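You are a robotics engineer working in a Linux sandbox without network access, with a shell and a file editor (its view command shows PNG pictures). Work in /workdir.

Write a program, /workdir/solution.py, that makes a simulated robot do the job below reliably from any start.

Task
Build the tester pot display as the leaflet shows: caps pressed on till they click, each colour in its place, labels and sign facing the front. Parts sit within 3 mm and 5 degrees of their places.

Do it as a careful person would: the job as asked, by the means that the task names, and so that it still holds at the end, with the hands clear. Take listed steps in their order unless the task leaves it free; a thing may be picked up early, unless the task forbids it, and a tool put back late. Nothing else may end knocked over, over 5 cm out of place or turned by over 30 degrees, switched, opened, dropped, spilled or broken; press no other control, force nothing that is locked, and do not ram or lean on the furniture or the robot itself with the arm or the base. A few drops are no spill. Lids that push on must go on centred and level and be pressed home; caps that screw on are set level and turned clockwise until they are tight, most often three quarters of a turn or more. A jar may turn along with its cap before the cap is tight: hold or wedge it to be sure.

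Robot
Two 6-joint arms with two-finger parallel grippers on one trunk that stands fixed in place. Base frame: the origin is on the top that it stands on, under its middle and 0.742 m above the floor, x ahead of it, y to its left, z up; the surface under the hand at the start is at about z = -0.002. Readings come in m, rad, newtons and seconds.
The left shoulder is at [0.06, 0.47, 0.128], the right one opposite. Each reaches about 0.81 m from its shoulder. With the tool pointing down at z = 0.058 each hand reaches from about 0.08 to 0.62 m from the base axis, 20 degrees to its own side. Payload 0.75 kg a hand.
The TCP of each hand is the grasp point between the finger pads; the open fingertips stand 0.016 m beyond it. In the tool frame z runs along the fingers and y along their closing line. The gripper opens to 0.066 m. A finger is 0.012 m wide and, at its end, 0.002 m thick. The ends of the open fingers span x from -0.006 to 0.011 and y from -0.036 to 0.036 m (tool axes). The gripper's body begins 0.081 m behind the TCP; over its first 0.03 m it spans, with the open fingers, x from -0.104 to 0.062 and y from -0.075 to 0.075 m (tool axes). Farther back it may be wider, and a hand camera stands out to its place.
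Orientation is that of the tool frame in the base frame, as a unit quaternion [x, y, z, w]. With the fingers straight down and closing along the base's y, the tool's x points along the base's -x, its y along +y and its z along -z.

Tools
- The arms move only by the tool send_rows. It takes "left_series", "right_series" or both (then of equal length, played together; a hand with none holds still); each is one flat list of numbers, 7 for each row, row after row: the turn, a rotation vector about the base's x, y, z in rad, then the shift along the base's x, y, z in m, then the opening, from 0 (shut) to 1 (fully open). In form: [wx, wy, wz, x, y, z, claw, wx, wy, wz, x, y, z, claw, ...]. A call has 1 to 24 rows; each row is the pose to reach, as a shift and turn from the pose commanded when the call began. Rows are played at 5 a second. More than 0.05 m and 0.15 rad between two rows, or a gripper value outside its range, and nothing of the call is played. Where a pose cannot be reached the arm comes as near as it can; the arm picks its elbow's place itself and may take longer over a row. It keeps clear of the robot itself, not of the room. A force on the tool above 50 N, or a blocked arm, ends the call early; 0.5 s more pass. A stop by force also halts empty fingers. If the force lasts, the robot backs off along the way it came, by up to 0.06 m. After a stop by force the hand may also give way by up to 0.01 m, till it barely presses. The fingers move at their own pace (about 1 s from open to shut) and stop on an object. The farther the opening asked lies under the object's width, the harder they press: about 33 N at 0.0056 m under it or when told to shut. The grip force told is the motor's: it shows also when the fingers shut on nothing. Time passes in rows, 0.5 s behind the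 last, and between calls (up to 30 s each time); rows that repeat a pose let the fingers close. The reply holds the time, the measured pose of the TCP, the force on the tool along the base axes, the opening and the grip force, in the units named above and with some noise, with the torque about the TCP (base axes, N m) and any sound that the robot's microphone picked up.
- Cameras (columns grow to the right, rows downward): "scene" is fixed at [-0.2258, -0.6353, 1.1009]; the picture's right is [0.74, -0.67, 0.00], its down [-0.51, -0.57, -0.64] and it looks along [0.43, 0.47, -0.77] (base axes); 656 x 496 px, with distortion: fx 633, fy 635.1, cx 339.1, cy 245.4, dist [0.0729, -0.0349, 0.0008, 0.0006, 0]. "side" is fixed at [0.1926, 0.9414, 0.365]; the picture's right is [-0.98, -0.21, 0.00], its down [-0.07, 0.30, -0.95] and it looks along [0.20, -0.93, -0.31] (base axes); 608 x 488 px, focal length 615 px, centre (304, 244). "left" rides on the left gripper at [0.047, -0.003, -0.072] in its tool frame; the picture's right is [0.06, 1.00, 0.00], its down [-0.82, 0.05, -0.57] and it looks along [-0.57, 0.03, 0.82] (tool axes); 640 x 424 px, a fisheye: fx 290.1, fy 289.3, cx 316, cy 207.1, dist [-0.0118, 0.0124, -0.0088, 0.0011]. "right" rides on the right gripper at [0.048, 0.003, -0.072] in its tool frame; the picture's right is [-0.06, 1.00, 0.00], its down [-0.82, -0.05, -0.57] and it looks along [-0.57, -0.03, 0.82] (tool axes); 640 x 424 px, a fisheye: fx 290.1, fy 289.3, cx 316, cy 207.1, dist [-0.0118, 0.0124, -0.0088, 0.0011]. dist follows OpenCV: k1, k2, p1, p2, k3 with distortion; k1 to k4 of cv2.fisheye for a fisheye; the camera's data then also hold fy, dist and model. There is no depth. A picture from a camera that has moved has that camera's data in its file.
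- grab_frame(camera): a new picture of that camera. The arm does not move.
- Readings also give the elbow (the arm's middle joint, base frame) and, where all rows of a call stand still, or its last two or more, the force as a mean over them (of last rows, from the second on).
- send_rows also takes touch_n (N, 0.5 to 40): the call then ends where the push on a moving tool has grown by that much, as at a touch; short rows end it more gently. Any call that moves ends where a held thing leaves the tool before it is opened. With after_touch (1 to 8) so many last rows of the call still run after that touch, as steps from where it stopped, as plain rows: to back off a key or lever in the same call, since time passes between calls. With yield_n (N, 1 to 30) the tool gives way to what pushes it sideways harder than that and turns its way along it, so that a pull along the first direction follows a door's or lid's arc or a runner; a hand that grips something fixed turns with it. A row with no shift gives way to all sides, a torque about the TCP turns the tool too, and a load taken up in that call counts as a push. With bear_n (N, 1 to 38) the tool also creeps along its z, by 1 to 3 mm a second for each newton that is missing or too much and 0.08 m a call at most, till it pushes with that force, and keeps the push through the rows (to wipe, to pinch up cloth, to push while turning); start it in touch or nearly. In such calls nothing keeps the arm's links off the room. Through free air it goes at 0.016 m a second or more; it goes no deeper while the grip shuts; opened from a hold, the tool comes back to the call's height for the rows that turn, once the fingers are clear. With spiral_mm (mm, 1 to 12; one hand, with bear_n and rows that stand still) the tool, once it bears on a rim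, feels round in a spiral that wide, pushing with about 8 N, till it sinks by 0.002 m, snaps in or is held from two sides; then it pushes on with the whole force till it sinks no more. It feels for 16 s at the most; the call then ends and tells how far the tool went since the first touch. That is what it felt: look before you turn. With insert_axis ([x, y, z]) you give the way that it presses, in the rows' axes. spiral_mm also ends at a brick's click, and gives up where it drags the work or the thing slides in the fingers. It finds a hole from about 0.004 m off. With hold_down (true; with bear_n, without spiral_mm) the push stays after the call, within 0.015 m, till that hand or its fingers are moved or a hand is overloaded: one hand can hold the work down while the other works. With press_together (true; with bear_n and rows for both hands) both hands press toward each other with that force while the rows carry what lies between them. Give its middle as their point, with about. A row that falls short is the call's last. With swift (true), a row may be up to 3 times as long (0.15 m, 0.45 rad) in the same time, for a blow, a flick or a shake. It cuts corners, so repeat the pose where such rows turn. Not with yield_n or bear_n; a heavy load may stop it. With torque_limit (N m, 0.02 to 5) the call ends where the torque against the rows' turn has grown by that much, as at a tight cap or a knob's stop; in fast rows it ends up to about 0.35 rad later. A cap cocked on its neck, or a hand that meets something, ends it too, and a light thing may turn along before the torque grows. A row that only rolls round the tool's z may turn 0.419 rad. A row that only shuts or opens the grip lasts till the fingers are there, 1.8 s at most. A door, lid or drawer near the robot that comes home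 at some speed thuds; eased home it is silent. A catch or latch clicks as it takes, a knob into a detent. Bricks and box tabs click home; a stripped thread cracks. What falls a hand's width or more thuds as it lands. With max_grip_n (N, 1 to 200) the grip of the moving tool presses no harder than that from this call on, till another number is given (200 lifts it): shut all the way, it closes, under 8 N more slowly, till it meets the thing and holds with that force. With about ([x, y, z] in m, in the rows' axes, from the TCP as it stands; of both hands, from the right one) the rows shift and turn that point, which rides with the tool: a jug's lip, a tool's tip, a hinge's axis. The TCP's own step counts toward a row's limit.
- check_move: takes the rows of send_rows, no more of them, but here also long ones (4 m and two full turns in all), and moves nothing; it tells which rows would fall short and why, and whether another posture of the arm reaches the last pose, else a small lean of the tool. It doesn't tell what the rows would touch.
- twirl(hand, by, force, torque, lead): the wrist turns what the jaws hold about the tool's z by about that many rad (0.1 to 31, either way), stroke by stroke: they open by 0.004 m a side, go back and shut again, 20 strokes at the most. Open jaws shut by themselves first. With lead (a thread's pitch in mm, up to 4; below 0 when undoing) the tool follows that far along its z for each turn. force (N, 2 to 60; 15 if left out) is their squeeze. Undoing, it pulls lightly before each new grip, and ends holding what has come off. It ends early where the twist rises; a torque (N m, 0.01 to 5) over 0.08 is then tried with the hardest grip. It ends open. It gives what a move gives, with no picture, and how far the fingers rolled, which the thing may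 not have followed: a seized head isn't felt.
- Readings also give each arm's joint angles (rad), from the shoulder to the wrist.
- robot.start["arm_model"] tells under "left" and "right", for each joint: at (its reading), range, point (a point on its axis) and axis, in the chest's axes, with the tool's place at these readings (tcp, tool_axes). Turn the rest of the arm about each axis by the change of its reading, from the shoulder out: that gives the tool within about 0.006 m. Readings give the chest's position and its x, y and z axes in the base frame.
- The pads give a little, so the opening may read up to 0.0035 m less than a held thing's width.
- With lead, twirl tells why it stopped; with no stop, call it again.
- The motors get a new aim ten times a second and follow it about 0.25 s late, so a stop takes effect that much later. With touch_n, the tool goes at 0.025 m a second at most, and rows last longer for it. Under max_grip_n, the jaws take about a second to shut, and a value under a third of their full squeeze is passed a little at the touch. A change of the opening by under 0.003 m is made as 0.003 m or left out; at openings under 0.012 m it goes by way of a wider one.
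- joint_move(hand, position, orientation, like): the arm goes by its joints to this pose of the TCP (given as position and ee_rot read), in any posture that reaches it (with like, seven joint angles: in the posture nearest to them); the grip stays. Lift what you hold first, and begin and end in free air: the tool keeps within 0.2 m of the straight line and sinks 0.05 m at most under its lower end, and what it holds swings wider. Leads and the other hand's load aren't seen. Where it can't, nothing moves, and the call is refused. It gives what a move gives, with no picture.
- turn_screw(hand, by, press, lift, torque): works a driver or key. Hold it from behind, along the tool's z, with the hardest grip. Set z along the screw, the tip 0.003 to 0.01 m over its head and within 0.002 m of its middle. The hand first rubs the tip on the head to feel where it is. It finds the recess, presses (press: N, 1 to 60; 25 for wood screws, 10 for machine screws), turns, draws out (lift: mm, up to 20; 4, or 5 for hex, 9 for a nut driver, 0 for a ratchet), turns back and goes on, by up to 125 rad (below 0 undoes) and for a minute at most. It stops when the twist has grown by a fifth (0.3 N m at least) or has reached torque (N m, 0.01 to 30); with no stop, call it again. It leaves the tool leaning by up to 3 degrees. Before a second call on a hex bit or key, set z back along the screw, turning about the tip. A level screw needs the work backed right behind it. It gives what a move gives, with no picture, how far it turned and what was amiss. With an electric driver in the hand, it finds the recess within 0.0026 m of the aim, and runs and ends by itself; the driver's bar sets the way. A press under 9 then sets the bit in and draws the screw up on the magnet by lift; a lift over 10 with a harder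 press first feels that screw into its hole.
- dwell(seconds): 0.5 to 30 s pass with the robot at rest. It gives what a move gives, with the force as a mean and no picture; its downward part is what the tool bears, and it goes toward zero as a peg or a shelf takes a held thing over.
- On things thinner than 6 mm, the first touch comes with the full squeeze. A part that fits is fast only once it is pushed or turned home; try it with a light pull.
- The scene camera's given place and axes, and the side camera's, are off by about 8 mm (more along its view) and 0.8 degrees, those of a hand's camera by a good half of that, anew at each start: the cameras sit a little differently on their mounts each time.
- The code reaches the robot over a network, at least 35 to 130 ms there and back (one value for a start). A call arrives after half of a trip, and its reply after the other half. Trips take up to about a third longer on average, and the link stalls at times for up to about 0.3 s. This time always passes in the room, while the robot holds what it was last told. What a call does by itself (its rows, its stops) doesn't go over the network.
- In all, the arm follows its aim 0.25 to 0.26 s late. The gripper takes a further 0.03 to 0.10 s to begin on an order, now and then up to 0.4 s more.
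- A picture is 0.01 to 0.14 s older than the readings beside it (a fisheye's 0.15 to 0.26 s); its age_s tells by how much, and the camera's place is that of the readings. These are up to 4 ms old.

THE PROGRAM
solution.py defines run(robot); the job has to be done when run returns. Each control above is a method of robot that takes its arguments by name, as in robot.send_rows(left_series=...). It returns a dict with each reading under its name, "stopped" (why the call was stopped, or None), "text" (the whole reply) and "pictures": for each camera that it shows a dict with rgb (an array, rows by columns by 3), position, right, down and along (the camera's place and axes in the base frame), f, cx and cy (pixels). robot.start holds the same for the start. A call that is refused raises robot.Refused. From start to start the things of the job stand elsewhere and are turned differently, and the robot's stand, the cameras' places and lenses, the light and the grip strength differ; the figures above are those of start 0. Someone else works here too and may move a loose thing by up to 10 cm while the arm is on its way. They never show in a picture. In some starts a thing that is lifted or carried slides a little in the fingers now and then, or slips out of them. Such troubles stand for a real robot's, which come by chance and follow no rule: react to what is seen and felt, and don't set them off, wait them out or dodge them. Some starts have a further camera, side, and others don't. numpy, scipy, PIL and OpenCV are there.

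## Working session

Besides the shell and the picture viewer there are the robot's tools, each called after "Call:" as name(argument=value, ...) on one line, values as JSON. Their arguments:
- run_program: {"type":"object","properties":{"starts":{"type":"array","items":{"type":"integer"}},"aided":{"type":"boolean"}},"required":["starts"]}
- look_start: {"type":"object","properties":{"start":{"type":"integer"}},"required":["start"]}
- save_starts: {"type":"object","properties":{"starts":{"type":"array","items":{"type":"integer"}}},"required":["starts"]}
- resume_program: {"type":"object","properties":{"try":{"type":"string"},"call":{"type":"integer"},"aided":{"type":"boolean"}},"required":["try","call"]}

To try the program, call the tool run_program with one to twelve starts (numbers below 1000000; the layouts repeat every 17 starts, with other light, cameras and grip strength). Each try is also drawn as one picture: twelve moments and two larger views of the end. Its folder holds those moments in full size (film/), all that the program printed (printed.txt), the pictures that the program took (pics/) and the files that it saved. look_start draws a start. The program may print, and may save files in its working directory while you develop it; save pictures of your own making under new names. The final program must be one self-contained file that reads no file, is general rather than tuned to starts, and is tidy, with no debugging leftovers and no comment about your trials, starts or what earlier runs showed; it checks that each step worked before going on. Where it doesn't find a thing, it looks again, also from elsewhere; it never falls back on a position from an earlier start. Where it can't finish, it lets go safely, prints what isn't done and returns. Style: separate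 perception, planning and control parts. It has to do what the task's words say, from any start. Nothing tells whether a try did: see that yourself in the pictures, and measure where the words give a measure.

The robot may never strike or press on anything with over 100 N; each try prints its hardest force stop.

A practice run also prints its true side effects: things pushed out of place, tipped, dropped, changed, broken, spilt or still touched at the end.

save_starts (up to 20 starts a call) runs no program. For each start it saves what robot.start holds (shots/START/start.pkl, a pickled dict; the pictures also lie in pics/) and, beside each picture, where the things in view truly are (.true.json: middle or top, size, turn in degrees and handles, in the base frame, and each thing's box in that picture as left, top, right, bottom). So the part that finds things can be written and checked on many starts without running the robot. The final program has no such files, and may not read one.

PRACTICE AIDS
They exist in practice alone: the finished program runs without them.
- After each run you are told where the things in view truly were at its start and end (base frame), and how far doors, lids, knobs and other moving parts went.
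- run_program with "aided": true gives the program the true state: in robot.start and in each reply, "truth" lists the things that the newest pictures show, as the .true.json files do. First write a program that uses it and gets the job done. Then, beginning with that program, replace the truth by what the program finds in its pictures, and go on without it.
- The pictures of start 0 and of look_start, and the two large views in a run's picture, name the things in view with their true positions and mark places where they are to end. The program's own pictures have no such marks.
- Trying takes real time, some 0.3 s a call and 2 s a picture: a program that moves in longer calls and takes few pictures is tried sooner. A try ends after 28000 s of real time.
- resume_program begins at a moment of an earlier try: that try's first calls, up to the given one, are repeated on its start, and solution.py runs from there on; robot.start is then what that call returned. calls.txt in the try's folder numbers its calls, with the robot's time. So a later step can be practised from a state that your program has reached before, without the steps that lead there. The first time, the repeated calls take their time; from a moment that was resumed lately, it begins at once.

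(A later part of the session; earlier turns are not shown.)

```bash
cd /workdir && cat src/70_worker.py src/80_job.py
```

```text
# ======================================================================================
# Control: looking, picking and placing
# ======================================================================================

class Worker:
    """The skills of the two arms. One arm works at a time, while the other waits at its home posture."""

    PROBES = ((0, 0), (0, 0), (0, 1), (0, -1), (1, 0), (-1, 0), (0, 1.8), (0, -1.8))

    def __init__(self, robot):
        self.arms = {side: Arm(robot, side) for side in OTHER_SIDE}
        self.scene = Scene()
        self.planner = Planner(self.scene, self.arms)
        self.spotter_error = np.eye(4)

    def other(self, arm):
        return self.arms[OTHER_SIDE[arm.side]]

    def look(self, arm):
        other = self.other(arm)
        return arm.look(arm_solids(other.linkage, other.joints))

    # ---- moving

    def travel(self, arm, joints, gap=None):
        self.park(self.other(arm))
        self.go(arm, joints, gap)

    def go(self, arm, joints, gap=None):
        vias = self.planner.path(arm.side, joints, max(arm.gap, gap or 0))
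        arm.opening = arm.opening if gap is None else gap / FULL_GAP
        arm.follow(vias)
        if gap is not None and abs(arm.gap - gap) > 3 * MM:
            arm.set_gap(gap)

    def park(self, arm):
        if not arm.parked:
            self.go(arm, arm.home)
            arm.parked = True

    def back_off(self, arm):
        arm.line_to(arm.tool @ shift(z=-Planner.BACK_OFF))

    def inspect(self, points, distance, normals=None, count=1, without=(), earlier=()):
        """Pictures of some points, from different directions."""
        views = list(earlier)
        for _ in range(count):
            side, joints = self.planner.viewpoint(points, distance, normals, views, without)
            self.travel(self.arms[side], joints, FULL_GAP)
            views.append(self.look(self.arms[side]))
        return views

    # ---- picking

    def track(self, arm, thing, span):
        fit, score = self.scene.resight(thing, [self.look(arm)], span)
        TRACE("  track", thing.name, "score %.2f" % score, DBG[-1], "moved", to_twist(invert(thing.pose) @ fit.pose) / UNITS)  #dev
        if fit.support < 0.42:
            raise Missing(thing)
        thing.pose = fit.pose

    def take_hold(self, arm, thing, hold):
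        """From right behind a hold, go in and close the fingers; where that fails, come back."""
        gap = arm.gap
        self.track(arm, thing, 12 * MM)
        try:
            arm.line_to(thing.pose @ hold @ shift(z=-4 * MM))
            self.track(arm, thing, 4 * MM)
            for _ in range(3):
                arm.creep(thing.pose @ hold, PADS[None])
                if np.linalg.norm(carry(arm.tool, PADS) - carry(thing.pose @ hold, PADS)) < 1.3 * MM:
                    break
            arm.set_gap(0)
            TRACE("  gap %.1f" % (arm.gap / MM), "hold off", to_twist(invert(hold) @ invert(thing.pose) @ arm.tool) / UNITS)  #dev
            if not arm.grips(thing):
                raise Missing(thing)
        except Setback:
            arm.set_gap(gap)
            self.back_off(arm)
            raise
        strayed = to_twist(invert(thing.pose @ hold @ shift(*PADS)) @ arm.tool @ shift(*PADS))
        strayed *= [1, 0, 1, 0.5, 1, 1 if thing.kind.period == 0 else 0.5]
        arm.held, arm.hold = thing, GRIPS[thing.kind].settled(hold @ shift(*PADS) @ from_twist(strayed) @ shift(*-PADS))
        thing.held, thing.seat = True, None

    def pick(self, arm, thing, hold):
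        behind = arm.linkage.solve(thing.pose @ hold @ shift(z=-Planner.BACK_OFF))
        self.travel(arm, behind, self.planner.opening(arm.side, thing, hold))
        self.take_hold(arm, thing, hold)
        thing.origin = thing.pose
        arm.line_to(shift(z=Planner.RISE) @ arm.tool)

    def watch(self, arm):
        """Pictures of a held thing: by its own hand's camera, and by the other's if that stands by."""
        views = [self.look(each) for each in (arm, self.other(arm)) if each is arm or not each.parked]
        if not arm.grips(arm.held):
            raise Setback(f"the {arm.held.name} has left the fingers")
        return views

    def check_hold(self, arm, views):
        """See how the held thing sits in the fingers."""
        for view in views[1:]:
            view.pose = self.spotter_error @ view.pose
        arm.held.pose = self.scene.sight_held(arm.held, GRIPS[arm.held.kind].settled(arm.hold), *views)
        arm.hold = invert(arm.held.pose) @ views[0].tool

    def hand_over(self, giver, place, hold):
        thing, taker = giver.held, self.other(giver)
        self.travel(giver, giver.linkage.solve(place @ giver.hold))
        self.check_hold(giver, self.watch(giver))
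        behind = taker.linkage.solve(thing.pose @ hold @ shift(z=-Planner.BACK_OFF))
        self.go(taker, behind, GRIPS[thing.kind].open_gap)
        self.take_hold(taker, thing, hold)
        giver.held = None
        giver.set_gap(GRIPS[thing.kind].open_gap)
        self.back_off(giver)

    # ---- placing

    def post_spotter(self, seat):
        """The hand that holds the sign sees it edge on, so the other hand's camera watches from the front."""
        points = carry(seat, lattice((-75, -45, 45, 75), [-12], (-10, 30, 70)))
        with suppress(Setback):
            side, joints = self.planner.viewpoint(points, 0.19, np.tile(-seat[:3, 1], (len(points), 1)))
            self.go(self.arms[side], joints, FULL_GAP)

    def aim_at(self, arm, step):
        """Where the seat is, as the camera that rides with the held part sees it."""
        views = self.watch(arm)
        seats = [self.scene.sight_seat(step, [view], arm.held.solids) for view in views]
        self.spotter_error = seats[0] @ invert(seats[-1])
        self.check_hold(arm, views)
        return seats[0]

    def insert(self, arm, step):
        """Set the held part into its seat and let go; gives which of the seat's like poses it took."""
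        def above(height):
            return step.way_in(seat, step.depth + height, arm.linkage.shoulder) @ way_round @ arm.hold

        seat = self.scene.base.pose @ step.seat
        way_round = invert(seat) @ self.planner.placing(arm.side, arm.held, arm.hold, seat @ step.rest)
        self.travel(arm, arm.linkage.solve(above(25 * MM)))
        if step.support == "arch":
            self.post_spotter(seat)
        seat = self.aim_at(arm, step)
        for x, y in np.array(self.PROBES) * step.play:
            arm.line_to(above(10 * MM), 0.04)
            seat = self.aim_at(arm, step)
            if self.lower(arm, step, seat @ shift(x, y), way_round) or step.support == "table":
                self.let_go(arm)
                return step.seat @ way_round
            arm.line_to(shift(z=16 * MM) @ arm.tool, 0.04)
        raise Setback(f"the {step.name} does not go into its place")

    def lower(self, arm, step, seat, way_round):
        """Go down in short strokes, pushing a little harder where the part stalls; tells whether it went in."""
        def height():
            return carry(invert(seat) @ arm.held.pose @ invert(way_round), step.feet)[:, 2]

        def stroke(level, free):
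            hold = way_round @ arm.hold
            arm.creep(step.way_in(seat, level, arm.linkage.shoulder) @ hold, carry(invert(hold), step.feet), free)
            TRACE("  lower", carry(invert(seat) @ arm.held.pose @ invert(way_round), step.feet) / MM - step.feet / MM, arm.force[2:])  #dev

        for clearance in (6 * MM, 2.5 * MM):
            stroke(step.depth + clearance, True)
        stalls = 0
        while height().mean() > 0.8 * MM and stalls < step.pushes:
            before = height().mean()
            stroke(max(before - 3.5 * MM, -MM) - stalls * 2 * MM, False)
            stalls += before - height().mean() < 1.3 * MM
            if stalls and height().mean() < 2.5 * MM:
                break
        self.check_hold(arm, self.watch(arm))
        TRACE("  height", height() / MM)  #dev
        return height().max() < np.clip(step.depth - 12 * MM, 3 * MM, 8 * MM)

    def let_go(self, arm):
        thing = arm.held
        arm.relax()
        arm.held, thing.held = None, False
        arm.set_gap(GRIPS[thing.kind].narrow_gap)
        self.back_off(arm)

    def set_down(self, arm, place):
        thing, base = arm.held, self.scene.base.pose
        spot = shift(*place[:2, 3], self.scene.table) @ turn(2, heading(place))
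        depth = 0.0 if place[2, 3] - self.scene.table < 2.5 * MM or lean(place) > 6 * DEG else SOCKET_DEPTH
        step = Step(thing.name, thing.kind, invert(base) @ spot, "table", depth, invert(spot) @ place)
        thing.pose = rolled_level(thing.kind, base @ self.insert(arm, step))

    def put_down(self, arm):
        """Lower the held thing right where it is until something bears it, and let go."""
        while carry(arm.held.pose, arm.held.kind.skin)[:, 2].min() > self.scene.table + MM:
            height = arm.tool[2, 3]
            arm.creep(shift(z=-5 * MM) @ arm.tool, PADS[None], free=False)
            if height - arm.tool[2, 3] < 1.5 * MM:
                break
        self.let_go(arm)

    def press_cap(self, cap):
        """Press on a cap with the shut fingertips, until it clicks."""
        side, hold, tip = self.planner.pressing(cap)
        arm = self.arms[side]
        self.travel(arm, arm.linkage.solve(shift(z=25 * MM) @ cap.pose @ hold), 0.0)
        pose = self.scene.sight_seated([cap], [self.look(arm)])[0][0]
        arm.line_to(shift(z=10 * MM) @ pose @ hold)
        for height in (7 * MM, 4 * MM, 0.5 * MM):
            arm.creep(shift(z=height) @ pose @ hold, tip[None], free=height > 2 * MM)
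        cap.checked = arm.bear_down(tip, carry(pose @ hold, tip), 38)
        arm.line_to(shift(z=Planner.RISE) @ arm.tool)


# ======================================================================================
# Control: the job
# ======================================================================================

class Job(Worker):
    STATIONS = ((0.25, 0.36, (1.2, -0.2, -1.6, -2.8)), (0.43, 0.51, (-1.4, 0.1, 1.6)), (0.42, 0.30, (1.5, 0, -1.5, -2.8)),
                (0.30, 0.08, (-2.8, -1.4, 0, 1.3)), (0.2, 0.22, (-2.9,)))
    BASE_VIEWS = ((0, 0, 0.01), (1.3, 0.3, 0.09), (-1.3, 0.3, 0.09), (0, 0.55, 0.16), (2.5, 0, 0.04), (-2.5, 0, 0.04))
    LOOKOUTS = [(x, y) for x in (0.2, 0.48) for y in (-0.45, -0.22, 0.0, 0.22, 0.45)]
    MOST_TRIES = 7

    def __init__(self, robot):
        super().__init__(robot)
        self.steps, self.placed = leaflet_steps(), {}
        self.tries, self.shunned = Counter(), []
        self.base_moved = self.reviewed = False

    # ---- the first look round, from above everything

    def tour(self, arm, tools):
        views = []
        for joints in arm.linkage.solve(np.array(tools)):
            if arm.linkage.allows(joints):
                arm.follow([joints])
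                views.append(self.look(arm))
        return views

    def leave(self, arm):
        arm.follow([arm.home])
        arm.parked = True

    def round_the_base(self, arm, centre):
        outward = np.arctan2(*(centre - arm.linkage.shoulder[:2])[::-1])
        for yaw, tilt, distance in self.BASE_VIEWS:
            tools = np.array([shift(*centre) @ turn(2, outward) @ shift(-back) @ turn(2, yaw)
                              @ hand_pose(0.04 - distance, 0, 0.18, 0, tilt) for back in (0.05, 0.08, 0.11, 0.14)])
            yield tools[arm.linkage.allows(arm.linkage.solve(tools)).argmax()]

    def survey(self):
        for arm in self.arms.values():
            arm.relax()
            self.leave(arm)
        views = []
        for arm in self.arms.values():
            sign = arm.stated.sign
            seen = self.tour(arm, [hand_pose(x, sign * y, 0.22, sign * yaw, 0.25)
                                   for x, y, yaws in self.STATIONS for yaw in yaws])
            self.leave(arm)
            arm.eye.balance(seen)
            arm.eye.sight_fingers(seen[:5], search=True)
            views += [arm.eye.place(view) for view in seen]
        base = glimpse_base(views)
        if base is None:
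            raise Setback("the base was not found")
        for arm in self.arms.values():
            tools = list(self.round_the_base(arm, base[:2, 3]))
            views += self.tour(arm, tools[:-2])
            arm.set_gap(20 * MM)
            views += self.tour(arm, tools[-2:])
            arm.opening = 1.0
            self.leave(arm)
        self.scene.set_base(calibrate_on_base({side: arm.eye for side, arm in self.arms.items()}, views, base))
        self.scene.take_stock(views)
        self.scene.map_table(views)
        TRACE("stock", [thing.name for thing in self.scene.lost], [pot.name for pot in self.scene.of(POT) if not pot.faced])  #dev
        for thing in list(self.scene.lost):
            self.follow_traces(thing, views, WORKSPACE, 0.6) or self.seek(thing)

    # ---- looking again

    def look_over(self, x, y, half):
        return self.inspect(lattice((-1, 0, 1), (-1, 0, 1), [0]) * half / MM + [x, y, self.scene.table + 40 * MM], 0.25, count=3)

    def follow_traces(self, thing, views, area, least):
        """Take a close look at the likeliest traces of a lost thing; tells whether it was found."""
        last, tried = thing.pose, []
        for score, pose in self.scene.traces(thing, views, area):
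            middle = carry(pose, thing.kind.middle)
            if score < least * thing.kind.sure or len(tried) == 3:
                break
            if all(np.linalg.norm(middle - each) > 25 * MM for each in tried):
                tried.append(middle)
                self.scene.regain(thing, pose)
                with suppress(Setback):
                    if self.recognise(thing):
                        return True
                self.scene.lose(thing)
                thing.pose = last
        return False

    def recognise(self, thing):
        views = self.inspect(carry(thing.pose, thing.kind.skin[::5]), 0.13 + thing.kind.reach, count=3, without=[thing])
        traces = self.scene.traces(thing, views, Area(*thing.middle[:2], 40 * MM))
        if not traces or traces[0][0] < thing.kind.sure:
            return False
        thing.pose = traces[0][1]
        self.scene.note_stand(thing)
        self.scene.tell_ends(thing, views)
        return True

    def seek(self, thing):
        """Look for a lost thing: round where it was last seen, then all over the table."""
        spots, views = self.LOOKOUTS, []
        if thing.pose is not None:
            last = thing.middle[:2]
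            spots = [last] + sorted(spots, key=lambda spot: np.linalg.norm(spot - last))
        for spot in spots:
            with suppress(Setback):
                least = 0.75 if views else 0.45
                views += self.look_over(*spot, 0.1)
                if self.follow_traces(thing, views, Area(*spot, 0.2), least):
                    return
        self.follow_traces(thing, views, WORKSPACE, 0.4)

    def find_label(self, pot):
        views = []
        while not pot.faced and pot.upright:
            if len(views) >= 6:
                raise Missing(pot)
            views = self.inspect(carry(pot.pose, POT.skin[::3]), 0.16, count=2, without=[pot], earlier=views)
            fit, _ = self.scene.resight(pot, views)
            if fit.support < 0.42:
                raise Missing(pot)
            pot.pose = fit.pose
            self.scene.tell_ends(pot, views)
            self.scene.face(pot, views)

    # ---- the leaflet's steps

    def part_for(self, step):
        for thing in [thing for thing in self.scene.lost if thing.name == step.name]:
            self.seek(thing)
        goal = (self.scene.base.pose @ step.seat)[:3, 3]
        loose = [thing for thing in self.scene.things if thing.name == step.name and thing.seat is None]
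        if not loose:
            self.tries[step] += 2
            raise Setback(f"the {step.name} was not found")
        return min(loose, key=lambda thing: np.linalg.norm(thing.middle - goal))

    def fetch(self, step):
        """Get a step's part into a hand, held so that it can go to its seat."""
        thing = self.part_for(step)
        for _ in range(4):
            if thing.kind is POT:
                self.find_label(thing)
            plan = self.planner.transfer(thing, self.scene.base.pose @ step.seat, self.shunned)
            TRACE("STEP", step.name, plan.side, "%.1f" % plan.cost, "stage" * (plan.stage is not None), "air" * (plan.other_hold is not None), "tilt %.0f" % ((np.pi - lean(plan.hold)) / DEG))  #dev
            arm = self.arms[plan.side]
            self.shunned.append((plan.side, thing.pose @ plan.hold))
            self.pick(arm, thing, plan.hold)
            if plan.stage is None:
                return arm
            if plan.other_hold is None:
                self.set_down(arm, plan.stage)
                continue
            self.hand_over(arm, plan.stage, plan.other_hold)
            if thing.kind is not POT or thing.faced:
                return self.other(arm)
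            self.put_aside(self.other(arm))
        raise Setback(f"the {thing.name} could not be taken the right way")

    def carry_out(self, step):
        arm = next((arm for arm in self.arms.values() if arm.held), None) or self.fetch(step)
        thing, clicks = arm.held, arm.clicks
        thing.seat = self.insert(arm, step)
        thing.pose, self.placed[step] = self.scene.base.pose @ thing.seat, thing
        thing.checked = thing.kind is not POT and (thing.kind is not CAP or arm.clicks > clicks)
        self.confirm([thing], [self.look(arm)], 2.5 * MM)

    def confirm(self, things, views, tolerance):
        """Make sure that parts sit in their places; whatever seems not to gets a second look."""
        for thing, (_, miss) in zip(things, self.scene.sight_seated(things, views)):
            if miss > tolerance:
                close = self.inspect(carry(thing.pose, thing.kind.skin[::3]), 0.12 + thing.kind.reach, count=2, without=[thing])
                pose, miss = self.scene.sight_seated([thing], close)[0]
                if miss > tolerance and self.undo(thing, pose):
                    raise Setback(f"the {thing.name} does not sit right") if np.isfinite(miss) else Missing(thing)

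    def undo(self, thing, pose):
        """Have a part placed anew, unless others rest on it."""
        step = next(step for step, placed in self.placed.items() if placed is thing)
        later = [each.kind for each in self.steps[self.steps.index(step):] if each in self.placed]
        if thing.kind is not POT and (set(later) != {thing.kind} or thing.kind is CAP and thing.checked):
            print(f"The {thing.name} seems to sit a little off its place.")
            return False
        del self.placed[step]
        thing.pose, thing.seat, self.reviewed = pose, None, False
        return True

    def press_home(self, cap):
        self.press_cap(cap)
        if not cap.checked:
            self.confirm([cap], self.inspect(carry(cap.pose, CAP.skin), 0.14, without=[cap]), 2.5 * MM)
            raise Setback("the cap has not clicked")

    def check_labels(self, pots):
        """Look at some pots from the front, and have those turned whose labels are off."""
        out = np.array([[np.sin(angle), -np.cos(angle), 0] for angle in (-LABEL_ANGLE, 0, LABEL_ANGLE)])
        points = np.vstack([carry(pot.pose, (POT_RADIUS + MM) * out + 25 * MM * UP) for pot in pots])
        normals = np.tile(out @ self.scene.base.pose[:3, :3].T, (len(pots), 1))
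        views = self.inspect(points, 0.16, normals, count=3)
        self.confirm(pots, views, 3 * MM)
        for pot in pots:
            turned, pot.checked = self.scene.label_turn(pot, views), True
            self.tries[pot] += 1
            if turned is not None and abs(turned) > (1.7 + 0.8 * self.tries[pot]) * DEG:
                self.undo(pot, pot.pose @ turn(2, turned))

    def review(self):
        """A last look at the whole display."""
        things = list(self.placed.values())
        points = np.array([carry(thing.pose, thing.kind.middle + [0, -23 * MM, 0]) for thing in things])
        front = np.tile(-self.scene.base.pose[:3, 1], (len(points), 1))
        self.confirm(things, self.inspect(points, 0.26, front, count=3), 4 * MM)
        self.reviewed = True

    # ---- the order of work

    def next_task(self):
        """What has to be done next, as a method and its arguments; None once all is done."""
        step = next((step for step in self.steps if step not in self.placed), None)
        caps, pots = ([thing for thing in self.placed.values() if thing.kind is kind and not thing.checked]
                      for kind in (CAP, POT))
        if self.scene.base is None:
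            return self.survey,
        if self.base_moved:
            return self.find_base,
        if caps:
            return self.press_home, caps[0]
        if pots and (step is None or step.kind is not POT):
            return self.check_labels, tuple(pots)
        if step:
            return self.carry_out, step
        return None if self.reviewed else (self.review,)

    def find_base(self):
        self.scene.find_display(self.look_over(*self.scene.base.pose[:2, 3], 0.15))
        self.base_moved = False

    def recover(self, setback):
        """After a setback, note what is no longer where it was, and free the hands unless they can go on."""
        missing = getattr(setback, "thing", None)
        self.base_moved |= missing is not None and missing is self.scene.base
        if missing is not None and missing is not self.scene.base and not missing.held:
            self.scene.lose(missing)
        for arm in self.arms.values():
            arm.relax()
            if arm.held:
                arm.set_gap(0)
                if not arm.grips(arm.held):
                    self.scene.lose(arm.held)
                    arm.held = None
                elif not self.base_moved and arm.held.kind is not SIGN:
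                    self.put_aside(arm)

    def put_aside(self, arm):
        self.set_down(arm, self.planner.place_aside(arm.side))

    def build(self):
        while task := self.next_task():
            self.scene.base is None or SNAPSHOT(self)  #dev
            self.tries[task[-1]] += 1
            if self.tries[task[-1]] > self.MOST_TRIES:
                return
            try:
                task[0](*task[1:])
                self.shunned.clear()
            except Setback as setback:
                print(f"Setback: {setback}.")
                TRACE("SETBACK", setback)  #dev
                with suppress(Setback):
                    self.recover(setback)

    def finish(self):
        """Let go of anything still held, clear the hands, and tell what is not done."""
        for arm in self.arms.values():
            for action in (self.put_aside, self.put_aside, self.put_down):
                with suppress(Setback):
                    if arm.held:
                        action(arm)
            with suppress(Setback):
                self.park(arm)
        undone = [step.name for step in self.steps if step not in self.placed or not self.placed[step].checked]
        print("Not done: " + ", ".join(undone) + "." if undone else "The display is built.")


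def run(robot):
    job = Job(robot)
    job = RESTORE(job)  #dev
    job.build()
    job.finish()
```

```bash
cd /workdir && cat src/45_scene.py
```

```text
# ======================================================================================
# Perception: what is where
# ======================================================================================

@dataclass(eq=False)
class Thing:
    kind: Kind
    pose: np.ndarray
    name: str
    faced: bool = False
    held: bool = False
    origin: np.ndarray = None
    seat: np.ndarray = None
    checked: bool = True

    @property
    def shape(self):
        return LABELLED_POT if self.faced else self.kind.shape

    @property
    def solids(self):
        return self.kind.shape.solids.at(self.pose)

    @property
    def middle(self):
        return carry(self.pose, self.kind.middle)

    @property
    def upright(self):
        return lean(self.pose) < 6 * DEG


class Missing(Setback):
    """A thing is not where it was last seen."""

    def __init__(self, thing):
        super().__init__(f"the {thing.name} is not where it was")
        self.thing = thing


def unspun(kind, pose, before):
    """A round thing's outline does not show a turn about its axis, so that stays as it was."""
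    return pose @ turn(2, -heading(invert(before) @ pose)) if kind.period == 0 else pose


def end_for_end(kind, pose):
    return pose @ shift(z=kind.body_height) @ turn(1, np.pi)


def rolled_level(kind, pose):
    """Roll a round thing that lies on its side until its y axis is level, for the fingers close along that."""
    return pose @ turn(2, np.arctan2(pose[2, 1], pose[2, 0])) if kind.period == 0 and abs(pose[2, 2]) < 0.9 else pose


ROUND = np.arange(120) * 3 * DEG


def creaminess(pot, views, others, heights, painted):
    """For each angle round a pot, from -1 to 1: whether it has the label's colour at some heights, against another."""
    out = np.c_[np.sin(ROUND), -np.cos(ROUND), 0 * ROUND]
    label, weight = np.zeros(len(ROUND)), np.zeros(len(ROUND))
    tint = unit(np.add(CREAM, 0.1)) - unit(np.add(PAINTS[pot.name], 0.1))
    for view in views:
        plain = carry(pot.pose, 21.8 * MM * out + painted * MM * UP)
        facing = (unit(view.eye - plain) * (out @ pot.pose[:3, :3].T)).sum(1)
        trust = np.clip(facing - 0.25, 0, 0.4) * view.shows(plain, others) / np.linalg.norm(view.eye - pot.middle)
        paint = unit(view.colours(plain) + 0.1)
        for height in heights:
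            ring = carry(pot.pose, POT_RADIUS * out + height * MM * UP)
            share = (unit(view.colours(ring) + 0.1) - paint) @ tint / (tint @ tint)
            seen = trust * view.shows(ring, others)
            label, weight = label + seen * np.clip(4 * share - 1.8, -1, 1), weight + seen
    return label / (weight + 0.5)


def read_label(pot, views, others):
    """The turn about its axis that takes a pot's front to the middle of its label, if that shows clearly."""
    window = np.where(np.abs(wrap(ROUND[:, None] - ROUND)) < LABEL_ANGLE, 1, -1)
    scores = window @ creaminess(pot, views, others, (13, 19, 27, 32), 44)
    best = scores.argmax()
    rival = scores[np.abs(wrap(ROUND - ROUND[best])) > 14 * DEG].max()
    DBG.append((pot.name, scores[best], scores[best] - rival))  #dev
    return ROUND[best] if scores[best] - rival > 3 else None


class Scene:
    """The things on the table, as far as the pictures have shown them."""

    STOCK = {POT: 9, SHELVES["long shelf"]: 1, SHELVES["short shelf"]: 1, ARCH: 1, SIGN: 1, POSTS["long post"]: 2,
             CAP: 2, POSTS["short post"]: 2}
    RAISED = {ARCH: 8 * MM, SIGN: 5 * MM, POSTS["long post"]: 5 * MM}
    STANDS = {ARCH: box([-0.105, -0.025, -8 * MM], [0.105, 0.025, 0]),
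              SIGN: box([-0.087, -0.02, -5 * MM], [0.087, 0.02, 0]) + box([-0.087, -0.01, 0], [0.087, 0.01, 13 * MM])}
    STANDING, LEANING = freedom(10, 10, 1.5, 0.5, 0.5, 10), freedom(10, 10, 1, 3, 3, 10)
    SETTLED, LYING = freedom(10, 10, 0.4, 0.3, 0.3, 10), freedom(10, 10, 8, 12, 12, 10)
    ALOFT = freedom(5, 5, 4, 1, 1, 2)
    CELL = 20 * MM

    def __init__(self):
        self.table = 0.0
        self.base = None
        self.things, self.lost = [], []
        self.fixtures = robot_solids(self.table)
        self.clutter = Solids()
        self.bare_spots = np.zeros((0, 2))

    def of(self, kind):
        return [thing for thing in self.things if thing.kind is kind]

    def solids(self, *without):
        return sum((thing.solids for thing in self.things if not thing.held and thing not in without), self.fixtures)

    # ---- the first look round

    def set_base(self, pose):
        self.table, self.base = pose[2, 3], Thing(BASE, pose, "base", seat=np.eye(4))
        self.things.append(self.base)

    def take_stock(self, views):
        """Find the things as they are laid out, and note the parts that were not seen."""
        self.fence_in(self.find(LEAFLET, 1, views))
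        self.find(CUP, 3, views)
        for kind, count in self.STOCK.items():
            if kind is POSTS["long post"]:
                self.find_rack(views)
            for thing in self.find(kind, count, views):
                self.note_stand(thing)
        self.name_pots(views)
        self.lost = [Thing(POT, None, name) for name in PAINTS if all(pot.name != name for pot in self.of(POT))]
        self.lost += [Thing(kind, None, kind.name) for kind, count in self.STOCK.items() if kind is not POT
                      for _ in range(count - len(self.of(kind)))]

    def note_stand(self, thing):
        if thing.kind in self.STANDS and thing.upright and 2.5 * MM < thing.pose[2, 3] - self.table < 12 * MM:
            self.fixtures += self.STANDS[thing.kind].at(thing.pose)

    def fence_in(self, leaflets):
        """The wall behind the leaflet, and the leaflets of the next work places, which stand in line with it."""
        for leaflet in leaflets:
            ground = shift(*leaflet.pose[:3, 3]) @ turn(2, heading(leaflet.pose))
            self.fixtures += box([-1.5, 0.185, -0.02], [1.5, 0.5, 1]).at(ground)
            for side in (-1, 1):
                self.fixtures += LEAFLET.shape.solids.at(leaflet.pose @ shift(0.74 * side))

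    def candidates(self, kind, views, area, others, tries, any_way=False):
        """Scores and fits, the best first, of things that stand as they are laid out, or else rest any way."""
        rests = [shift(z=self.RAISED.get(kind, 0)) @ kind.rests[0]]
        if any_way:
            shelves = [thing.seat[2, 3] + 7 * MM for thing in self.seated if thing.kind in SHELVES.values()]
            rests = kind.sprawls([0, 11 * MM, 24 * MM, *shelves])
        poses, scores = search(kind, shift(z=self.table) @ rests, views, area, others)
        return best_fits(kind, poses, scores, views, others, self.LYING if any_way else self.STANDING, tries)

    def find(self, kind, count, views):
        """Add things of a kind until the scene has that many of them."""
        found, wanted = [], count - len(self.of(kind))
        for score, fit in self.candidates(kind, views, WORKSPACE, self.solids(), wanted + 7) if wanted else []:
            if score > kind.sure and len(found) < wanted and not overlaps(kind, fit.pose, self.solids()):
                found.append(Thing(kind, fit.pose, kind.name))
                self.things.append(found[-1])
        return found

    def find_rack(self, views):
        """The rack lies round the foot of a long post; the posts then stand in its holes."""
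        post, others = POSTS["long post"], self.solids()
        feet = [fit.pose[:2, 3] for _, fit in self.candidates(post, views, WORKSPACE, others, 5)]
        ways = np.concatenate([turn(2, np.arange(120) * 3 * DEG) @ shift(x) for x in RACK_HOLES[2:]])
        poses = np.array([shift(*foot, self.table) @ ways for foot in feet]).reshape(-1, 4, 4)
        fits = best_fits(RACK, poses, edge_scores(RACK.shape, poses, views, 2.5), views, others, self.STANDING, 3)
        if fits and fits[0][0] > RACK.sure:
            self.things.append(Thing(RACK, fits[0][1].pose, RACK.name))
            poses = fits[0][1].pose @ shift(RACK_HOLES, 0, self.RAISED[post])
            fits = best_fits(post, poses, np.ones(len(poses)), views, self.solids(), self.STANDING, len(poses))
            self.things += [Thing(post, fit.pose, post.name) for score, fit in fits[:2] if score > 0.85 * post.sure]

    def name_pots(self, views):
        pots = self.of(POT)
        lids = np.array([carry(pot.pose, [0, 0, 48 * MM]) for pot in pots]).reshape(-1, 3)
        agreement = colour_agreement(lids, views, list(PAINTS.values()))
        for row, column in zip(*linear_sum_assignment(-np.log(agreement + 1e-3))):
            pots[row].name = list(PAINTS)[column]
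            self.face(pots[row], views_of(POT, pots[row].pose, views, most=12))

    def map_table(self, views):
        """Note where the table is bare, and where things that are no part of the job lie on it."""
        spots, size = WORKSPACE.spots(self.CELL / 2)
        points = np.c_[spots, np.full(len(spots), self.table)]
        agreement = colour_agreement(points, views, [np.mean([view.table for view in views], 0)]).reshape(size)
        unexplained = self.solids().distance(points + 10 * MM * UP).reshape(size) > 22 * MM
        covered = cv2.morphologyEx(np.uint8((agreement < 0.22) & unexplained), cv2.MORPH_OPEN, np.ones((2, 2)))
        spots, half = spots.reshape(*size, 2), self.CELL / 4
        for row, column in zip(*np.nonzero(np.diff(covered[::2], axis=1, prepend=0) == 1)):
            first, length = spots[2 * row, column], np.argmin(np.r_[covered[2 * row, column:], 0])
            self.clutter += box([*(first - [2 * half, half]), self.table],
                                [*(first + [2 * half, (2 * length - 1) * half]), self.table + 30 * MM])
        self.bare_spots = spots[::2, ::2][cv2.erode(np.float32(agreement), np.ones((5, 5)))[::2, ::2] > 0.45]

    # ---- keeping track

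    def lose(self, thing):
        thing.held, thing.faced, thing.seat = False, False, None
        if thing in self.things:
            self.things.remove(thing)
            self.lost.append(thing)

    def regain(self, thing, pose):
        thing.pose = pose
        self.lost.remove(thing)
        self.things.append(thing)

    def has_room(self, kind, pose, others):
        """Whether a thing could rest there: not afloat, and not sunk into anything but a socket."""
        skin = carry(pose, kind.skin)
        above_table, apart = skin[:, 2].min() - self.table, others.distance(skin).min()
        if above_table < -6 * MM or above_table > 32 * MM and apart > 6 * MM:
            return False
        if lean(pose) < 15 * DEG:
            return not overlaps(kind, shift(z=SOCKET_DEPTH / 2) @ pose, others)
        return apart > -8 * MM and not overlaps(kind, pose, others)

    def traces(self, thing, views, area):
        """Scores and poses, the best first, of what might be a lost thing: in an area, or near its last pose."""
        kind, others = thing.kind, self.solids(thing)
        if kind is POT:
            kind = replace(POT, colours=[PAINTS[thing.name]], probes=lattice([0], [0], (6, 47)))
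        fits = [each for any_way in (False, True) for each in self.candidates(kind, views, area, others, 6, any_way)]
        fits += [] if thing.pose is None else [refit(kind, thing.pose, views, others, self.LYING)]
        fits += [refit(kind, end_for_end(kind, fit.pose), views, others, self.LYING)
                 for _, fit in fits if fit.support > 0.4]
        found = [(score - 0.02 * (lean(fit.pose) > 6 * DEG), rolled_level(kind, fit.pose)) for score, fit in fits
                 if self.has_room(kind, fit.pose, others)]
        TRACE("  traces", thing.name, *["%.2f %s %.0f" % (s, _fmt(p[:3, 3] / MM), lean(p) / DEG) for s, p in sorted(found, key=lambda e: -e[0])[:3]])  #dev
        return sorted(found, key=lambda each: -each[0])

    def tell_ends(self, thing, views):
        """Both ends look much alike, but a pot's label lies nearer to its bottom and a shelf's top has recesses."""
        kind, others, wrong_way = thing.kind, self.solids(thing), False
        if kind is POT:
            low, high = (creaminess(thing, views, others, [height], 52 - height).clip(0).sum() for height in (12, 40))
            wrong_way = high > 2 * low + 3
            TRACE("  ends", thing.name, "%.1f %.1f" % (low, high))  #dev
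        elif kind in SHELVES.values() and thing.pose[2, 2] < 0:
            plain, recessed = (refit(kind, pose, views, others, self.LYING)[0]
                               for pose in (thing.pose, end_for_end(kind, thing.pose)))
            wrong_way = recessed > 0.84 * plain
            TRACE("  ends", thing.name, "%.2f %.2f" % (plain, recessed))  #dev
        if wrong_way:
            thing.pose = end_for_end(kind, thing.pose)

    def face(self, pot, views):
        """Turn a pot's frame to its label, if the pictures show where that is."""
        others = self.solids(pot)
        angle = read_label(pot, views, others)
        if angle is not None:
            fit = fit_pose(LABELLED_POT, pot.pose @ turn(2, angle), views, freedom(1, 1, 1, 0.5, 0.5, 4), others, (4, 2))
            pot.pose, pot.faced = fit.pose, True
        return angle is not None

    def resight(self, thing, views, span=12 * MM):
        """Fit a resting thing anew near its known pose; gives the fit, and how surely it shows the thing."""
        kind, others, frame = thing.kind, self.solids(thing), level_frame(thing.kind, thing.pose)
        if thing.held:
            frame[:3, :3] = views[0].tool[:3, :3]
        swing = 0 if kind.period == 0 and thing.upright else 6 * DEG
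        x, y, yaw = grid((span, 2 * MM), (span, 2 * MM), (swing, 1.5 * DEG))
        trials = frame @ shift(x, y) @ turn(2, yaw) @ invert(frame) @ thing.pose
        pose = trials[edge_scores(kind.shape, trials, views, 3).argmax()]
        leeway = self.SETTLED if thing.upright and kind is not SIGN else self.LEANING
        fit = fit_pose(kind.shape, pose, views, self.ALOFT if thing.held else leeway, others, frame=level_frame(kind, pose))
        fit.pose = unspun(kind, fit.pose, thing.pose)
        return fit, credit(kind, fit, views, others)

    # ---- the display

    @property
    def seated(self):
        return [thing for thing in self.things if thing.seat is not None]

    def fit_display(self, pose, views, near=(0, 0, 0), load=Solids()):
        """Fit the base, with the parts that stand firm on it, above all near one of its points."""
        shape, others = Shape(), self.solids(*self.seated) + load
        for thing in self.seated:
            if thing.kind is POT:
                others += POT.shape.solids.at(pose @ thing.seat)
            else:
                shape.add_shape(thing.kind.shape, thing.seat)
        return fit_pose(shape, pose, views, freedom(1.5, 1.5, 1, 0.3, 0.3, 0.7), others, (12, 6, 3, 2),
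                        frame=pose @ shift(*near))

    def sight_display(self, views, near, load=Solids()):
        """The base's pose as these pictures show it."""
        fit = self.fit_display(self.base.pose, views, near, load)
        TRACE("  display", "%.2f %.0f" % (fit.support, fit.amount), to_twist(invert(self.base.pose @ shift(*near)) @ fit.pose @ shift(*near)) / UNITS, fit.spread(near) / MM)  #dev
        if fit.refuted:
            raise Missing(self.base)
        if fit.spread()[:2].max() < 0.5 * MM:
            self.move_display(fit.pose)
        return fit.pose

    def move_display(self, pose):
        level = shift(*pose[:2, 3], self.table) @ turn(2, heading(pose))
        for thing in self.seated:
            thing.pose = level @ thing.seat

    def sight_seat(self, step, views, load):
        """Where a step's seat is. The posts have some play, so a part that they carry is fitted by itself."""
        if step.support == "table":
            return self.base.pose @ step.seat
        base = self.sight_display(views, step.seat[:3, 3], load)
        support = next(thing for thing in self.seated if thing.name == step.support)
        if support is self.base:
            return base @ step.seat
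        fit = fit_pose(support.kind.shape, base @ support.seat, views, freedom(1, 1, 0.5, 0.2, 0.2, 0.4),
                       self.solids(support) + load, frame=base @ step.seat)
        TRACE("  support", "%.2f %.0f" % (fit.support, fit.amount), to_twist(invert(base @ step.seat) @ fit.pose @ invert(support.seat) @ step.seat) / UNITS)  #dev
        return fit.pose @ invert(support.seat) @ step.seat

    def find_display(self, views):
        """Find the base anew, after it was moved."""
        area, others = Area(*self.base.pose[:2, 3], 0.13), self.solids(*self.seated)
        poses = [self.base.pose] + [fit.pose for _, fit in self.candidates(BASE, views, area, others, 6)]
        fit = max((self.fit_display(pose, views) for pose in poses), key=lambda each: each.support)
        TRACE("  base", "%.2f %.0f" % (fit.support, fit.amount), to_twist(invert(self.base.pose) @ fit.pose) / UNITS)  #dev
        if fit.refuted:
            raise Missing(self.base)
        self.move_display(fit.pose)

    def sight_seated(self, things, views):
        """For seated things: the pose at which each is seen, and how far that is off its seat (infinite if unseen)."""
        base, sightings = self.sight_display(views, np.mean([thing.seat[:3, 3] for thing in things], 0)), []
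        for thing in things:
            kind, seat = thing.kind, base @ thing.seat
            fit = fit_pose(kind.shape, seat, views, freedom(1, 1, 1, 1.5, 1.5, 1), self.solids(thing), reaches=(12, 6, 3, 2))
            pose = unspun(kind, fit.pose, seat)
            miss = np.linalg.norm(carry(pose, kind.skin) - carry(seat, kind.skin), axis=1).max()
            TRACE("  misfit", thing.name, "%.2f %.0f" % (fit.support, fit.amount), to_twist(invert(seat) @ pose) / UNITS, "%.1f" % (miss / MM))  #dev
            sightings.append((pose, np.inf if fit.refuted else miss))
        return sightings

    def label_turn(self, pot, views):
        """How far a seated pot's label is turned from the front; None if the pictures do not show it."""
        others, angle = self.solids(pot), read_label(pot, views, self.solids(pot))
        fit = fit_pose(LABELLED_POT, pot.pose @ turn(2, angle or 0), views, freedom(1, 1, 1, 0.5, 0.5, 4), others, (4, 2))
        turned = heading(invert(self.base.pose) @ fit.pose)
        TRACE("  label", pot.name, DBG[-1], angle and "%.0f" % (wrap(angle) / DEG), "%.1f" % (turned / DEG), "sd %.1f" % (np.sqrt(np.linalg.inv(fit.information + np.eye(6))[5, 5]) / DEG))  #dev
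        return None if angle is None else turned

    # ---- in the fingers

    def sight_held(self, thing, hold, view, front=None):
        """The pose of a thing in the fingers: near its hold (the tool's pose in its frame), unless it has slid."""
        shape, pose, pads = thing.kind.shape, view.tool @ invert(hold), view.tool @ shift(*PADS)
        x, z, swing = grid((12 * MM, 2 * MM), (12 * MM, 2 * MM), (16 * DEG, 2 * DEG))
        trials = pads @ shift(x, 0, z) @ turn(1, swing) @ invert(pads) @ pose
        starts = pose, trials[edge_scores(shape, trials, [front or view], 3, samples=80).argmax()]
        if thing.kind is SIGN:
            return self.sight_held_sign(starts, pads, view, front)
        leeways = freedom(1.5, 0.3, 1, 0.5, 2, 0.7), freedom(5, 0.3, 5, 0.5, 8, 1)
        kept, moved = (fit_pose(shape, start, [view], leeway, expected=pose, frame=pads, wobble=Eye.STEADY / 2)
                       for start, leeway in zip(starts, leeways))
        TRACE("  held", "%.2f %.2f %.0f" % (kept.support, moved.support, kept.amount), *(to_twist(invert(pads) @ fit.pose @ invert(pose) @ pads) / UNITS for fit in (kept, moved)), "SLID" * int(moved.support > kept.support + 0.03))  #dev
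        return unspun(thing.kind, (moved if moved.support > kept.support + 0.03 else kept).pose, pose)

    def sight_held_sign(self, starts, pads, view, front):
        """Seen edge on, the sign shows only where its plane is; a slide within that plane shows from the front."""
        pose = starts[0]
        if front:
            fits = [fit_pose(SIGN.shape, start, [front], freedom(5, 0.01, 5, 0.01, 8, 0.01), self.solids(),
                             expected=pose, frame=pads) for start in starts]
            TRACE("  front", "%.2f %.2f %.0f" % (fits[0].support, fits[1].support, fits[0].amount), *(to_twist(invert(pose) @ fit.pose) / UNITS for fit in fits))  #dev
            pose = max(fits, key=lambda fit: credit(SIGN, fit, [front], self.solids())).pose
        fit = fit_pose(SIGN.shape, pose, [view], freedom(0.01, 0.2, 0.01, 0.2, 0.01, 0.3), reaches=(3, 2), frame=pads,
                       wobble=Eye.STEADY / 2)
        TRACE("  held", "%.2f %.0f" % (fit.support, fit.amount), to_twist(invert(pads) @ fit.pose @ invert(pose) @ pads) / UNITS)  #dev
        return fit.pose
```

```bash
cd /workdir && sed -n 60,266p src/30_view.py; grep -n "def calibrate_on_base" -A45 src/42_calibration.py
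```

```text
class View:
    """One picture of a hand camera, with the arm's state at that moment."""
    side: str
    lens: Lens
    rgb: np.ndarray
    read_joints: np.ndarray
    gap: float
    pose: np.ndarray = None
    tool: np.ndarray = None
    clear: np.ndarray = None
    white: np.ndarray = None
    table: np.ndarray = None
    screens: Solids = field(default_factory=Solids)
    edge_fields: dict = field(default_factory=dict)

    @property
    def eye(self):
        return self.pose[:3, 3]

    def project(self, points):
        pose = self.pose.astype(points.dtype)
        return self.lens.project((points - pose[:3, 3]) @ pose[:3, :3])

    def colours(self, points):
        """The colours seen at some points, as shares of white."""
        return sample(self.rgb, self.project(points)) / self.white

    def shows(self, points, others=None):
        """Which points are in the picture, with nothing in front of them."""
        seen = sample(self.clear, self.project(points)) > 254
        screens = self.screens if others is None else self.screens + others
        seen[seen] = ~screens.hide(self.eye, points[seen])
        return seen


class EdgeEvidence:
    """Where a picture has edges close to those of a shape at a given pose."""

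    CHOICES = 3

    def __init__(self, shape, pose, view, others, reach):
        points, pieces, darker = shape.outline(carry(invert(pose), view.eye))
        seen = view.shows(carry(pose, points), others)
        points, pieces, darker = points[seen], pieces[seen], darker[seen]
        moved = view.project(carry(pose, points + 1e-4 * np.r_[np.zeros((1, 3)), np.eye(3)][:, None]))
        self.pixels, slopes = moved[0], (moved[1:] - moved[0]) / 1e-4
        along = np.einsum("nk,kni->ni", pieces, slopes)
        self.normals = unit(along)[:, ::-1] * [1, -1]
        pull = np.einsum("kni,ni->nk", slopes, self.normals)
        self.jacobian = np.c_[pull, np.cross(points, pull)]
        self.weights = np.minimum(np.linalg.norm(along, axis=1) / 4, 1)
        self.offsets, self.strengths = self._search(view, np.sign((pull * darker).sum(1)), reach)

    def _search(self, view, darker, reach):
        steps = np.arange(-reach - 2, reach + 2.1, 0.5)
        lines = self.pixels[:, None] + steps[:, None] * self.normals[:, None]
        beside = 1.2 * (self.normals[:, ::-1] * [1, -1])[:, None]
        profile = sum(sample(view.rgb, lines + k * beside).astype(np.float32) for k in (-1, 0, 1)) / 3
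        profile = (profile[:, :-2] + profile[:, 1:-1] + profile[:, 2:]) / 3
        change = profile[:, 4:] - profile[:, :-4]
        grey = change.mean(-1)
        size = np.sqrt(grey ** 2 + 1.5 * ((change - grey[..., None]) ** 2).sum(-1))
        size = np.where(darker[:, None] * grey > 0, 0.15 * size, size)
        usable = sample(view.clear, lines[:, 4:-4]) > 254
        before, peak, after = size[:, :-2], size[:, 1:-1], size[:, 2:]
        floor = 2.5 + 0.035 * profile[:, 3:-3].mean(-1)
        strength = np.where((peak >= before) & (peak > after) & usable, peak ** 2 / (peak ** 2 + floor ** 2), 0)
        strength *= np.sqrt(peak / (peak.max(1, keepdims=True, initial=0) + 1e-6))
        place = steps[4:-4] + 0.25 * (before - after) / np.minimum(before - 2 * peak + after, -1e-6)
        best = np.argsort(-strength, 1)[:, :self.CHOICES]
        strength = np.take_along_axis(strength, best, 1)
        return np.where(strength > 0, np.take_along_axis(place, best, 1), 0), strength

    def match(self, twist, spread):
        """For each sample, how far the likeliest edge lies from it and how much that counts."""
        misses = self.offsets - (self.jacobian @ twist)[:, None]
        trust = self.strengths / (1 + (misses / spread) ** 2) ** 2
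        rows, best = np.arange(len(misses)), trust.argmax(1)
        return misses[rows, best], trust[rows, best] * self.weights

    def equations(self, twist, spread, wobble):
        """Normal equations of the pose, loosened by how much the camera's own pose may wobble."""
        misses, trust = self.match(twist, spread)
        weighted = self.jacobian.T * trust / max(0.5 * spread, 0.7) ** 2
        matrix = weighted @ self.jacobian
        loosen = np.linalg.inv(np.eye(6) + matrix * wobble ** 2)
        return loosen @ matrix, loosen @ (weighted @ misses)


@dataclass
class Fit:
    pose: np.ndarray
    information: np.ndarray
    support: float
    amount: float

    @property
    def refuted(self):
        """Whether edges that should show clearly are not there."""
        return self.support < 0.4 * (self.amount - 8) / (self.amount + 3)

    def spread(self, point=(0, 0, 0)):
        """Uncertainty of a point of the thing, along the thing's axes."""
        lever = np.c_[np.eye(3), np.cross(np.eye(3), point).T]
        return np.sqrt(np.diag(lever @ np.linalg.inv(self.information + np.eye(6)) @ lever.T))


def freedom(x, y, z, about_x, about_y, about_z):
    """How far a pose may be off, in millimetres and degrees."""
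    return np.array([x * MM, y * MM, z * MM, about_x * DEG, about_y * DEG, about_z * DEG])


def fit_pose(shape, pose, views, leeway, others=None, reaches=(8, 4, 2), expected=None, frame=None,
             wobble=freedom(0.25, 0.25, 0.25, 0.1, 0.1, 0.1)):
    """Move a shape onto the edges in some pictures.

    `leeway` tells how far it may be from the expected pose, along the axes of `frame`
    (by default its own). The fit's support is the share of its visible edges that were found.
    """
    expected = pose if expected is None else expected
    frame = expected if frame is None else frame
    for reach in reaches:
        evidence = [EdgeEvidence(shape, pose, view, others, reach) for view in views]
        evidence = [each for each in evidence if len(each.weights) > 3]
        local = invert(frame) @ pose
        adjoint = np.kron(np.eye(2), local[:3, :3])
        adjoint[:3, 3:] = np.cross(local[:3, 3], local[:3, :3].T).T
        prior = adjoint / leeway[:, None]
        strayed = to_twist(invert(frame) @ pose @ invert(expected) @ frame) / leeway
        twist, information = np.zeros(6), np.zeros((6, 6))
        for spread in np.geomspace(reach, max(0.4 * reach, 1.2), 5):
            terms = [each.equations(twist, spread, wobble) for each in evidence]
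            information = sum((matrix for matrix, _ in terms), np.zeros((6, 6)))
            pull = sum(vector for _, vector in terms) - prior.T @ (strayed + prior @ twist)
            twist = twist + np.linalg.solve(information + prior.T @ prior, pull)
        pose = pose @ from_twist(twist)
    amount = sum(each.weights.sum() for each in evidence)
    found = sum(each.match(twist, 2.0)[1].sum() for each in evidence)
    return Fit(pose, (information + information.T) / 2, found / (amount + 3), amount)


def edge_field(view, blur):
    """Edge directions as doubled angles, weighted by how clear each edge is, and blurred."""
    if blur not in view.edge_fields:
        red, green, blue = cv2.split(cv2.GaussianBlur(view.rgb.astype(np.float32), (0, 0), 0.9))
        grey = (red + green + blue) / 3
        xx = yy = xy = 0
        for channel in (grey, 1.2 * (red - grey), 1.2 * (green - grey), 1.2 * (blue - grey)):
            dx, dy = (cv2.Sobel(channel, cv2.CV_32F, a, b, scale=0.25) for a, b in ((1, 0), (0, 1)))
            xx, yy, xy = xx + dx * dx, yy + dy * dy, xy + dx * dy
        energy = xx + yy
        ridge = energy / (cv2.dilate(energy, np.ones((5, 5))) + 1e-6)
        scale = ridge * (view.clear > 0) / (energy + (2.5 + 0.035 * grey) ** 2)
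        blurred = cv2.GaussianBlur(cv2.merge([(xx - yy) * scale, 2 * xy * scale]), (0, 0), blur)
        view.edge_fields[blur] = np.uint8(np.clip(blurred * max(1.3, 0.8 * blur) * 100 + 128.5, 0, 255))
    return view.edge_fields[blur]


def edge_agreement(view, blur, start, end):
    """How well the picture's edges run along short pieces between pixels, and how much each piece counts."""
    dx, dy = np.moveaxis(end - start, -1, 0)
    square = dx * dx + dy * dy + 1e-9
    value = (sample(edge_field(view, blur), start) - np.float32(128)) / 100
    weight = np.minimum(np.sqrt(square), 1.5) * (sample(view.clear, start) > 254)
    return weight * (value[..., 0] * (dy * dy - dx * dx) - 2 * value[..., 1] * dx * dy) / square, weight


def edge_scores(shape, poses, views, blur, round_thing=False, samples=40):
    """How well the edges of a shape agree with the pictures, for many poses at once."""
    found, possible = np.zeros(len(poses)), np.zeros(len(poses))
    spread = np.r_[shape.edges[:, 0], shape.flanks[:, :3]]
    middle = spread.mean(0)
    centres, sight = carry(poses, middle[None])[:, 0], 0.5 + np.ptp(spread)
    for view in views:
        pixels = view.project(centres)
        index = np.flatnonzero((np.abs(pixels - view.lens.centre) < view.lens.centre + 30).all(1)
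                               & (np.linalg.norm(centres - view.eye, axis=1) < sight))
        if not len(index):
            continue
        placed = poses[index]
        eyes = np.einsum("nij,ni->nj", placed[:, :3, :3], view.eye - centres[index])
        if round_thing:
            placed = placed @ turn(2, np.arctan2(eyes[:, 1], eyes[:, 0]))
            eyes = np.c_[np.hypot(eyes[:, 0], eyes[:, 1]), 0 * index, eyes[:, 2]]
        groups = np.round(unit(eyes) * 3.5) @ [1, 16, 256]
        placed = (invert(view.pose) @ placed).astype(np.float32)
        for group in np.unique(groups):
            members = np.flatnonzero(groups == group)
            points, pieces, _ = shape.outline(middle + np.median(eyes[members], 0))
            pick = np.unique(np.linspace(0, len(points) - 1, samples).astype(int))[:len(points)]
            ends = np.r_[points[pick], points[pick] + 0.3 * pieces[pick]].astype(np.float32)
            for chunk in np.array_split(members, len(members) // 3000 + 1):
                pixels = view.lens.project(carry(placed[chunk], ends))
                agreement, weight = edge_agreement(view, blur, *np.split(pixels, 2, axis=1))
                found[index[chunk]] += agreement.sum(1)
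                possible[index[chunk]] += weight.sum(1)
    return found / (possible + 0.4 * samples)


def combinations(*values):
    """All combinations out of some lists of values, as one row for each list."""
    return np.array([axis.ravel() for axis in np.meshgrid(*values, indexing="ij")], float)


def grid(*spans):
    """All combinations of values from -limit to limit, for (limit, step) pairs."""
    return combinations(*(np.arange(-round(limit / step), round(limit / step) + 1) * step for limit, step in spans))
158:def calibrate_on_base(eyes, views, base):
159-    """Calibrate both arms on their own fingers and on the base; gives the base's pose."""
160-    finger_fits = []
161-    for side, eye in eyes.items():
162-        for opened in (True, False):
163-            group = [view for view in views if view.side == side and (view.gap > 50 * MM) == opened]
164-            finger_fits.append((side, eye.sight_fingers(group[::len(group) // 6 + 1])))
165-    for stage in range(4):
166-        fits = []
167-        for view in views:
168-            eyes[view.side].place(view)
169-            outline = carry(base, BASE.shape.outline(carry(invert(base), view.eye))[0])
170-            if view.shows(outline).sum() >= 120 and np.linalg.norm(view.eye - base[:3, 3]) < 0.42:
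171-                fits.append((view, sight_base(base, view, wide=stage < 2)))
172-        fits = [(view, fit) for view, fit in fits if fit.support > 0.55]
173-        if sum(fit.support * np.cos(heading(fit.pose) - heading(base)) for _, fit in fits) < 0:
174-            base = base @ turn(2, np.pi)
175-        fits = [(view, replace(fit, pose=invert(view.pose) @ fit.pose)) for view, fit in fits
176-                if np.cos(heading(fit.pose) - heading(base)) > 0]
177-        if min(sum(view.side == side for view, _ in fits) for side in eyes) < 1 + stage:
178-            raise Setback("the base is not seen well enough to calibrate on it")
179-        base = calibrate(eyes, finger_fits, fits, base)
180-    for view in views:
181-        eyes[view.side].place(view)
182-    return base
```

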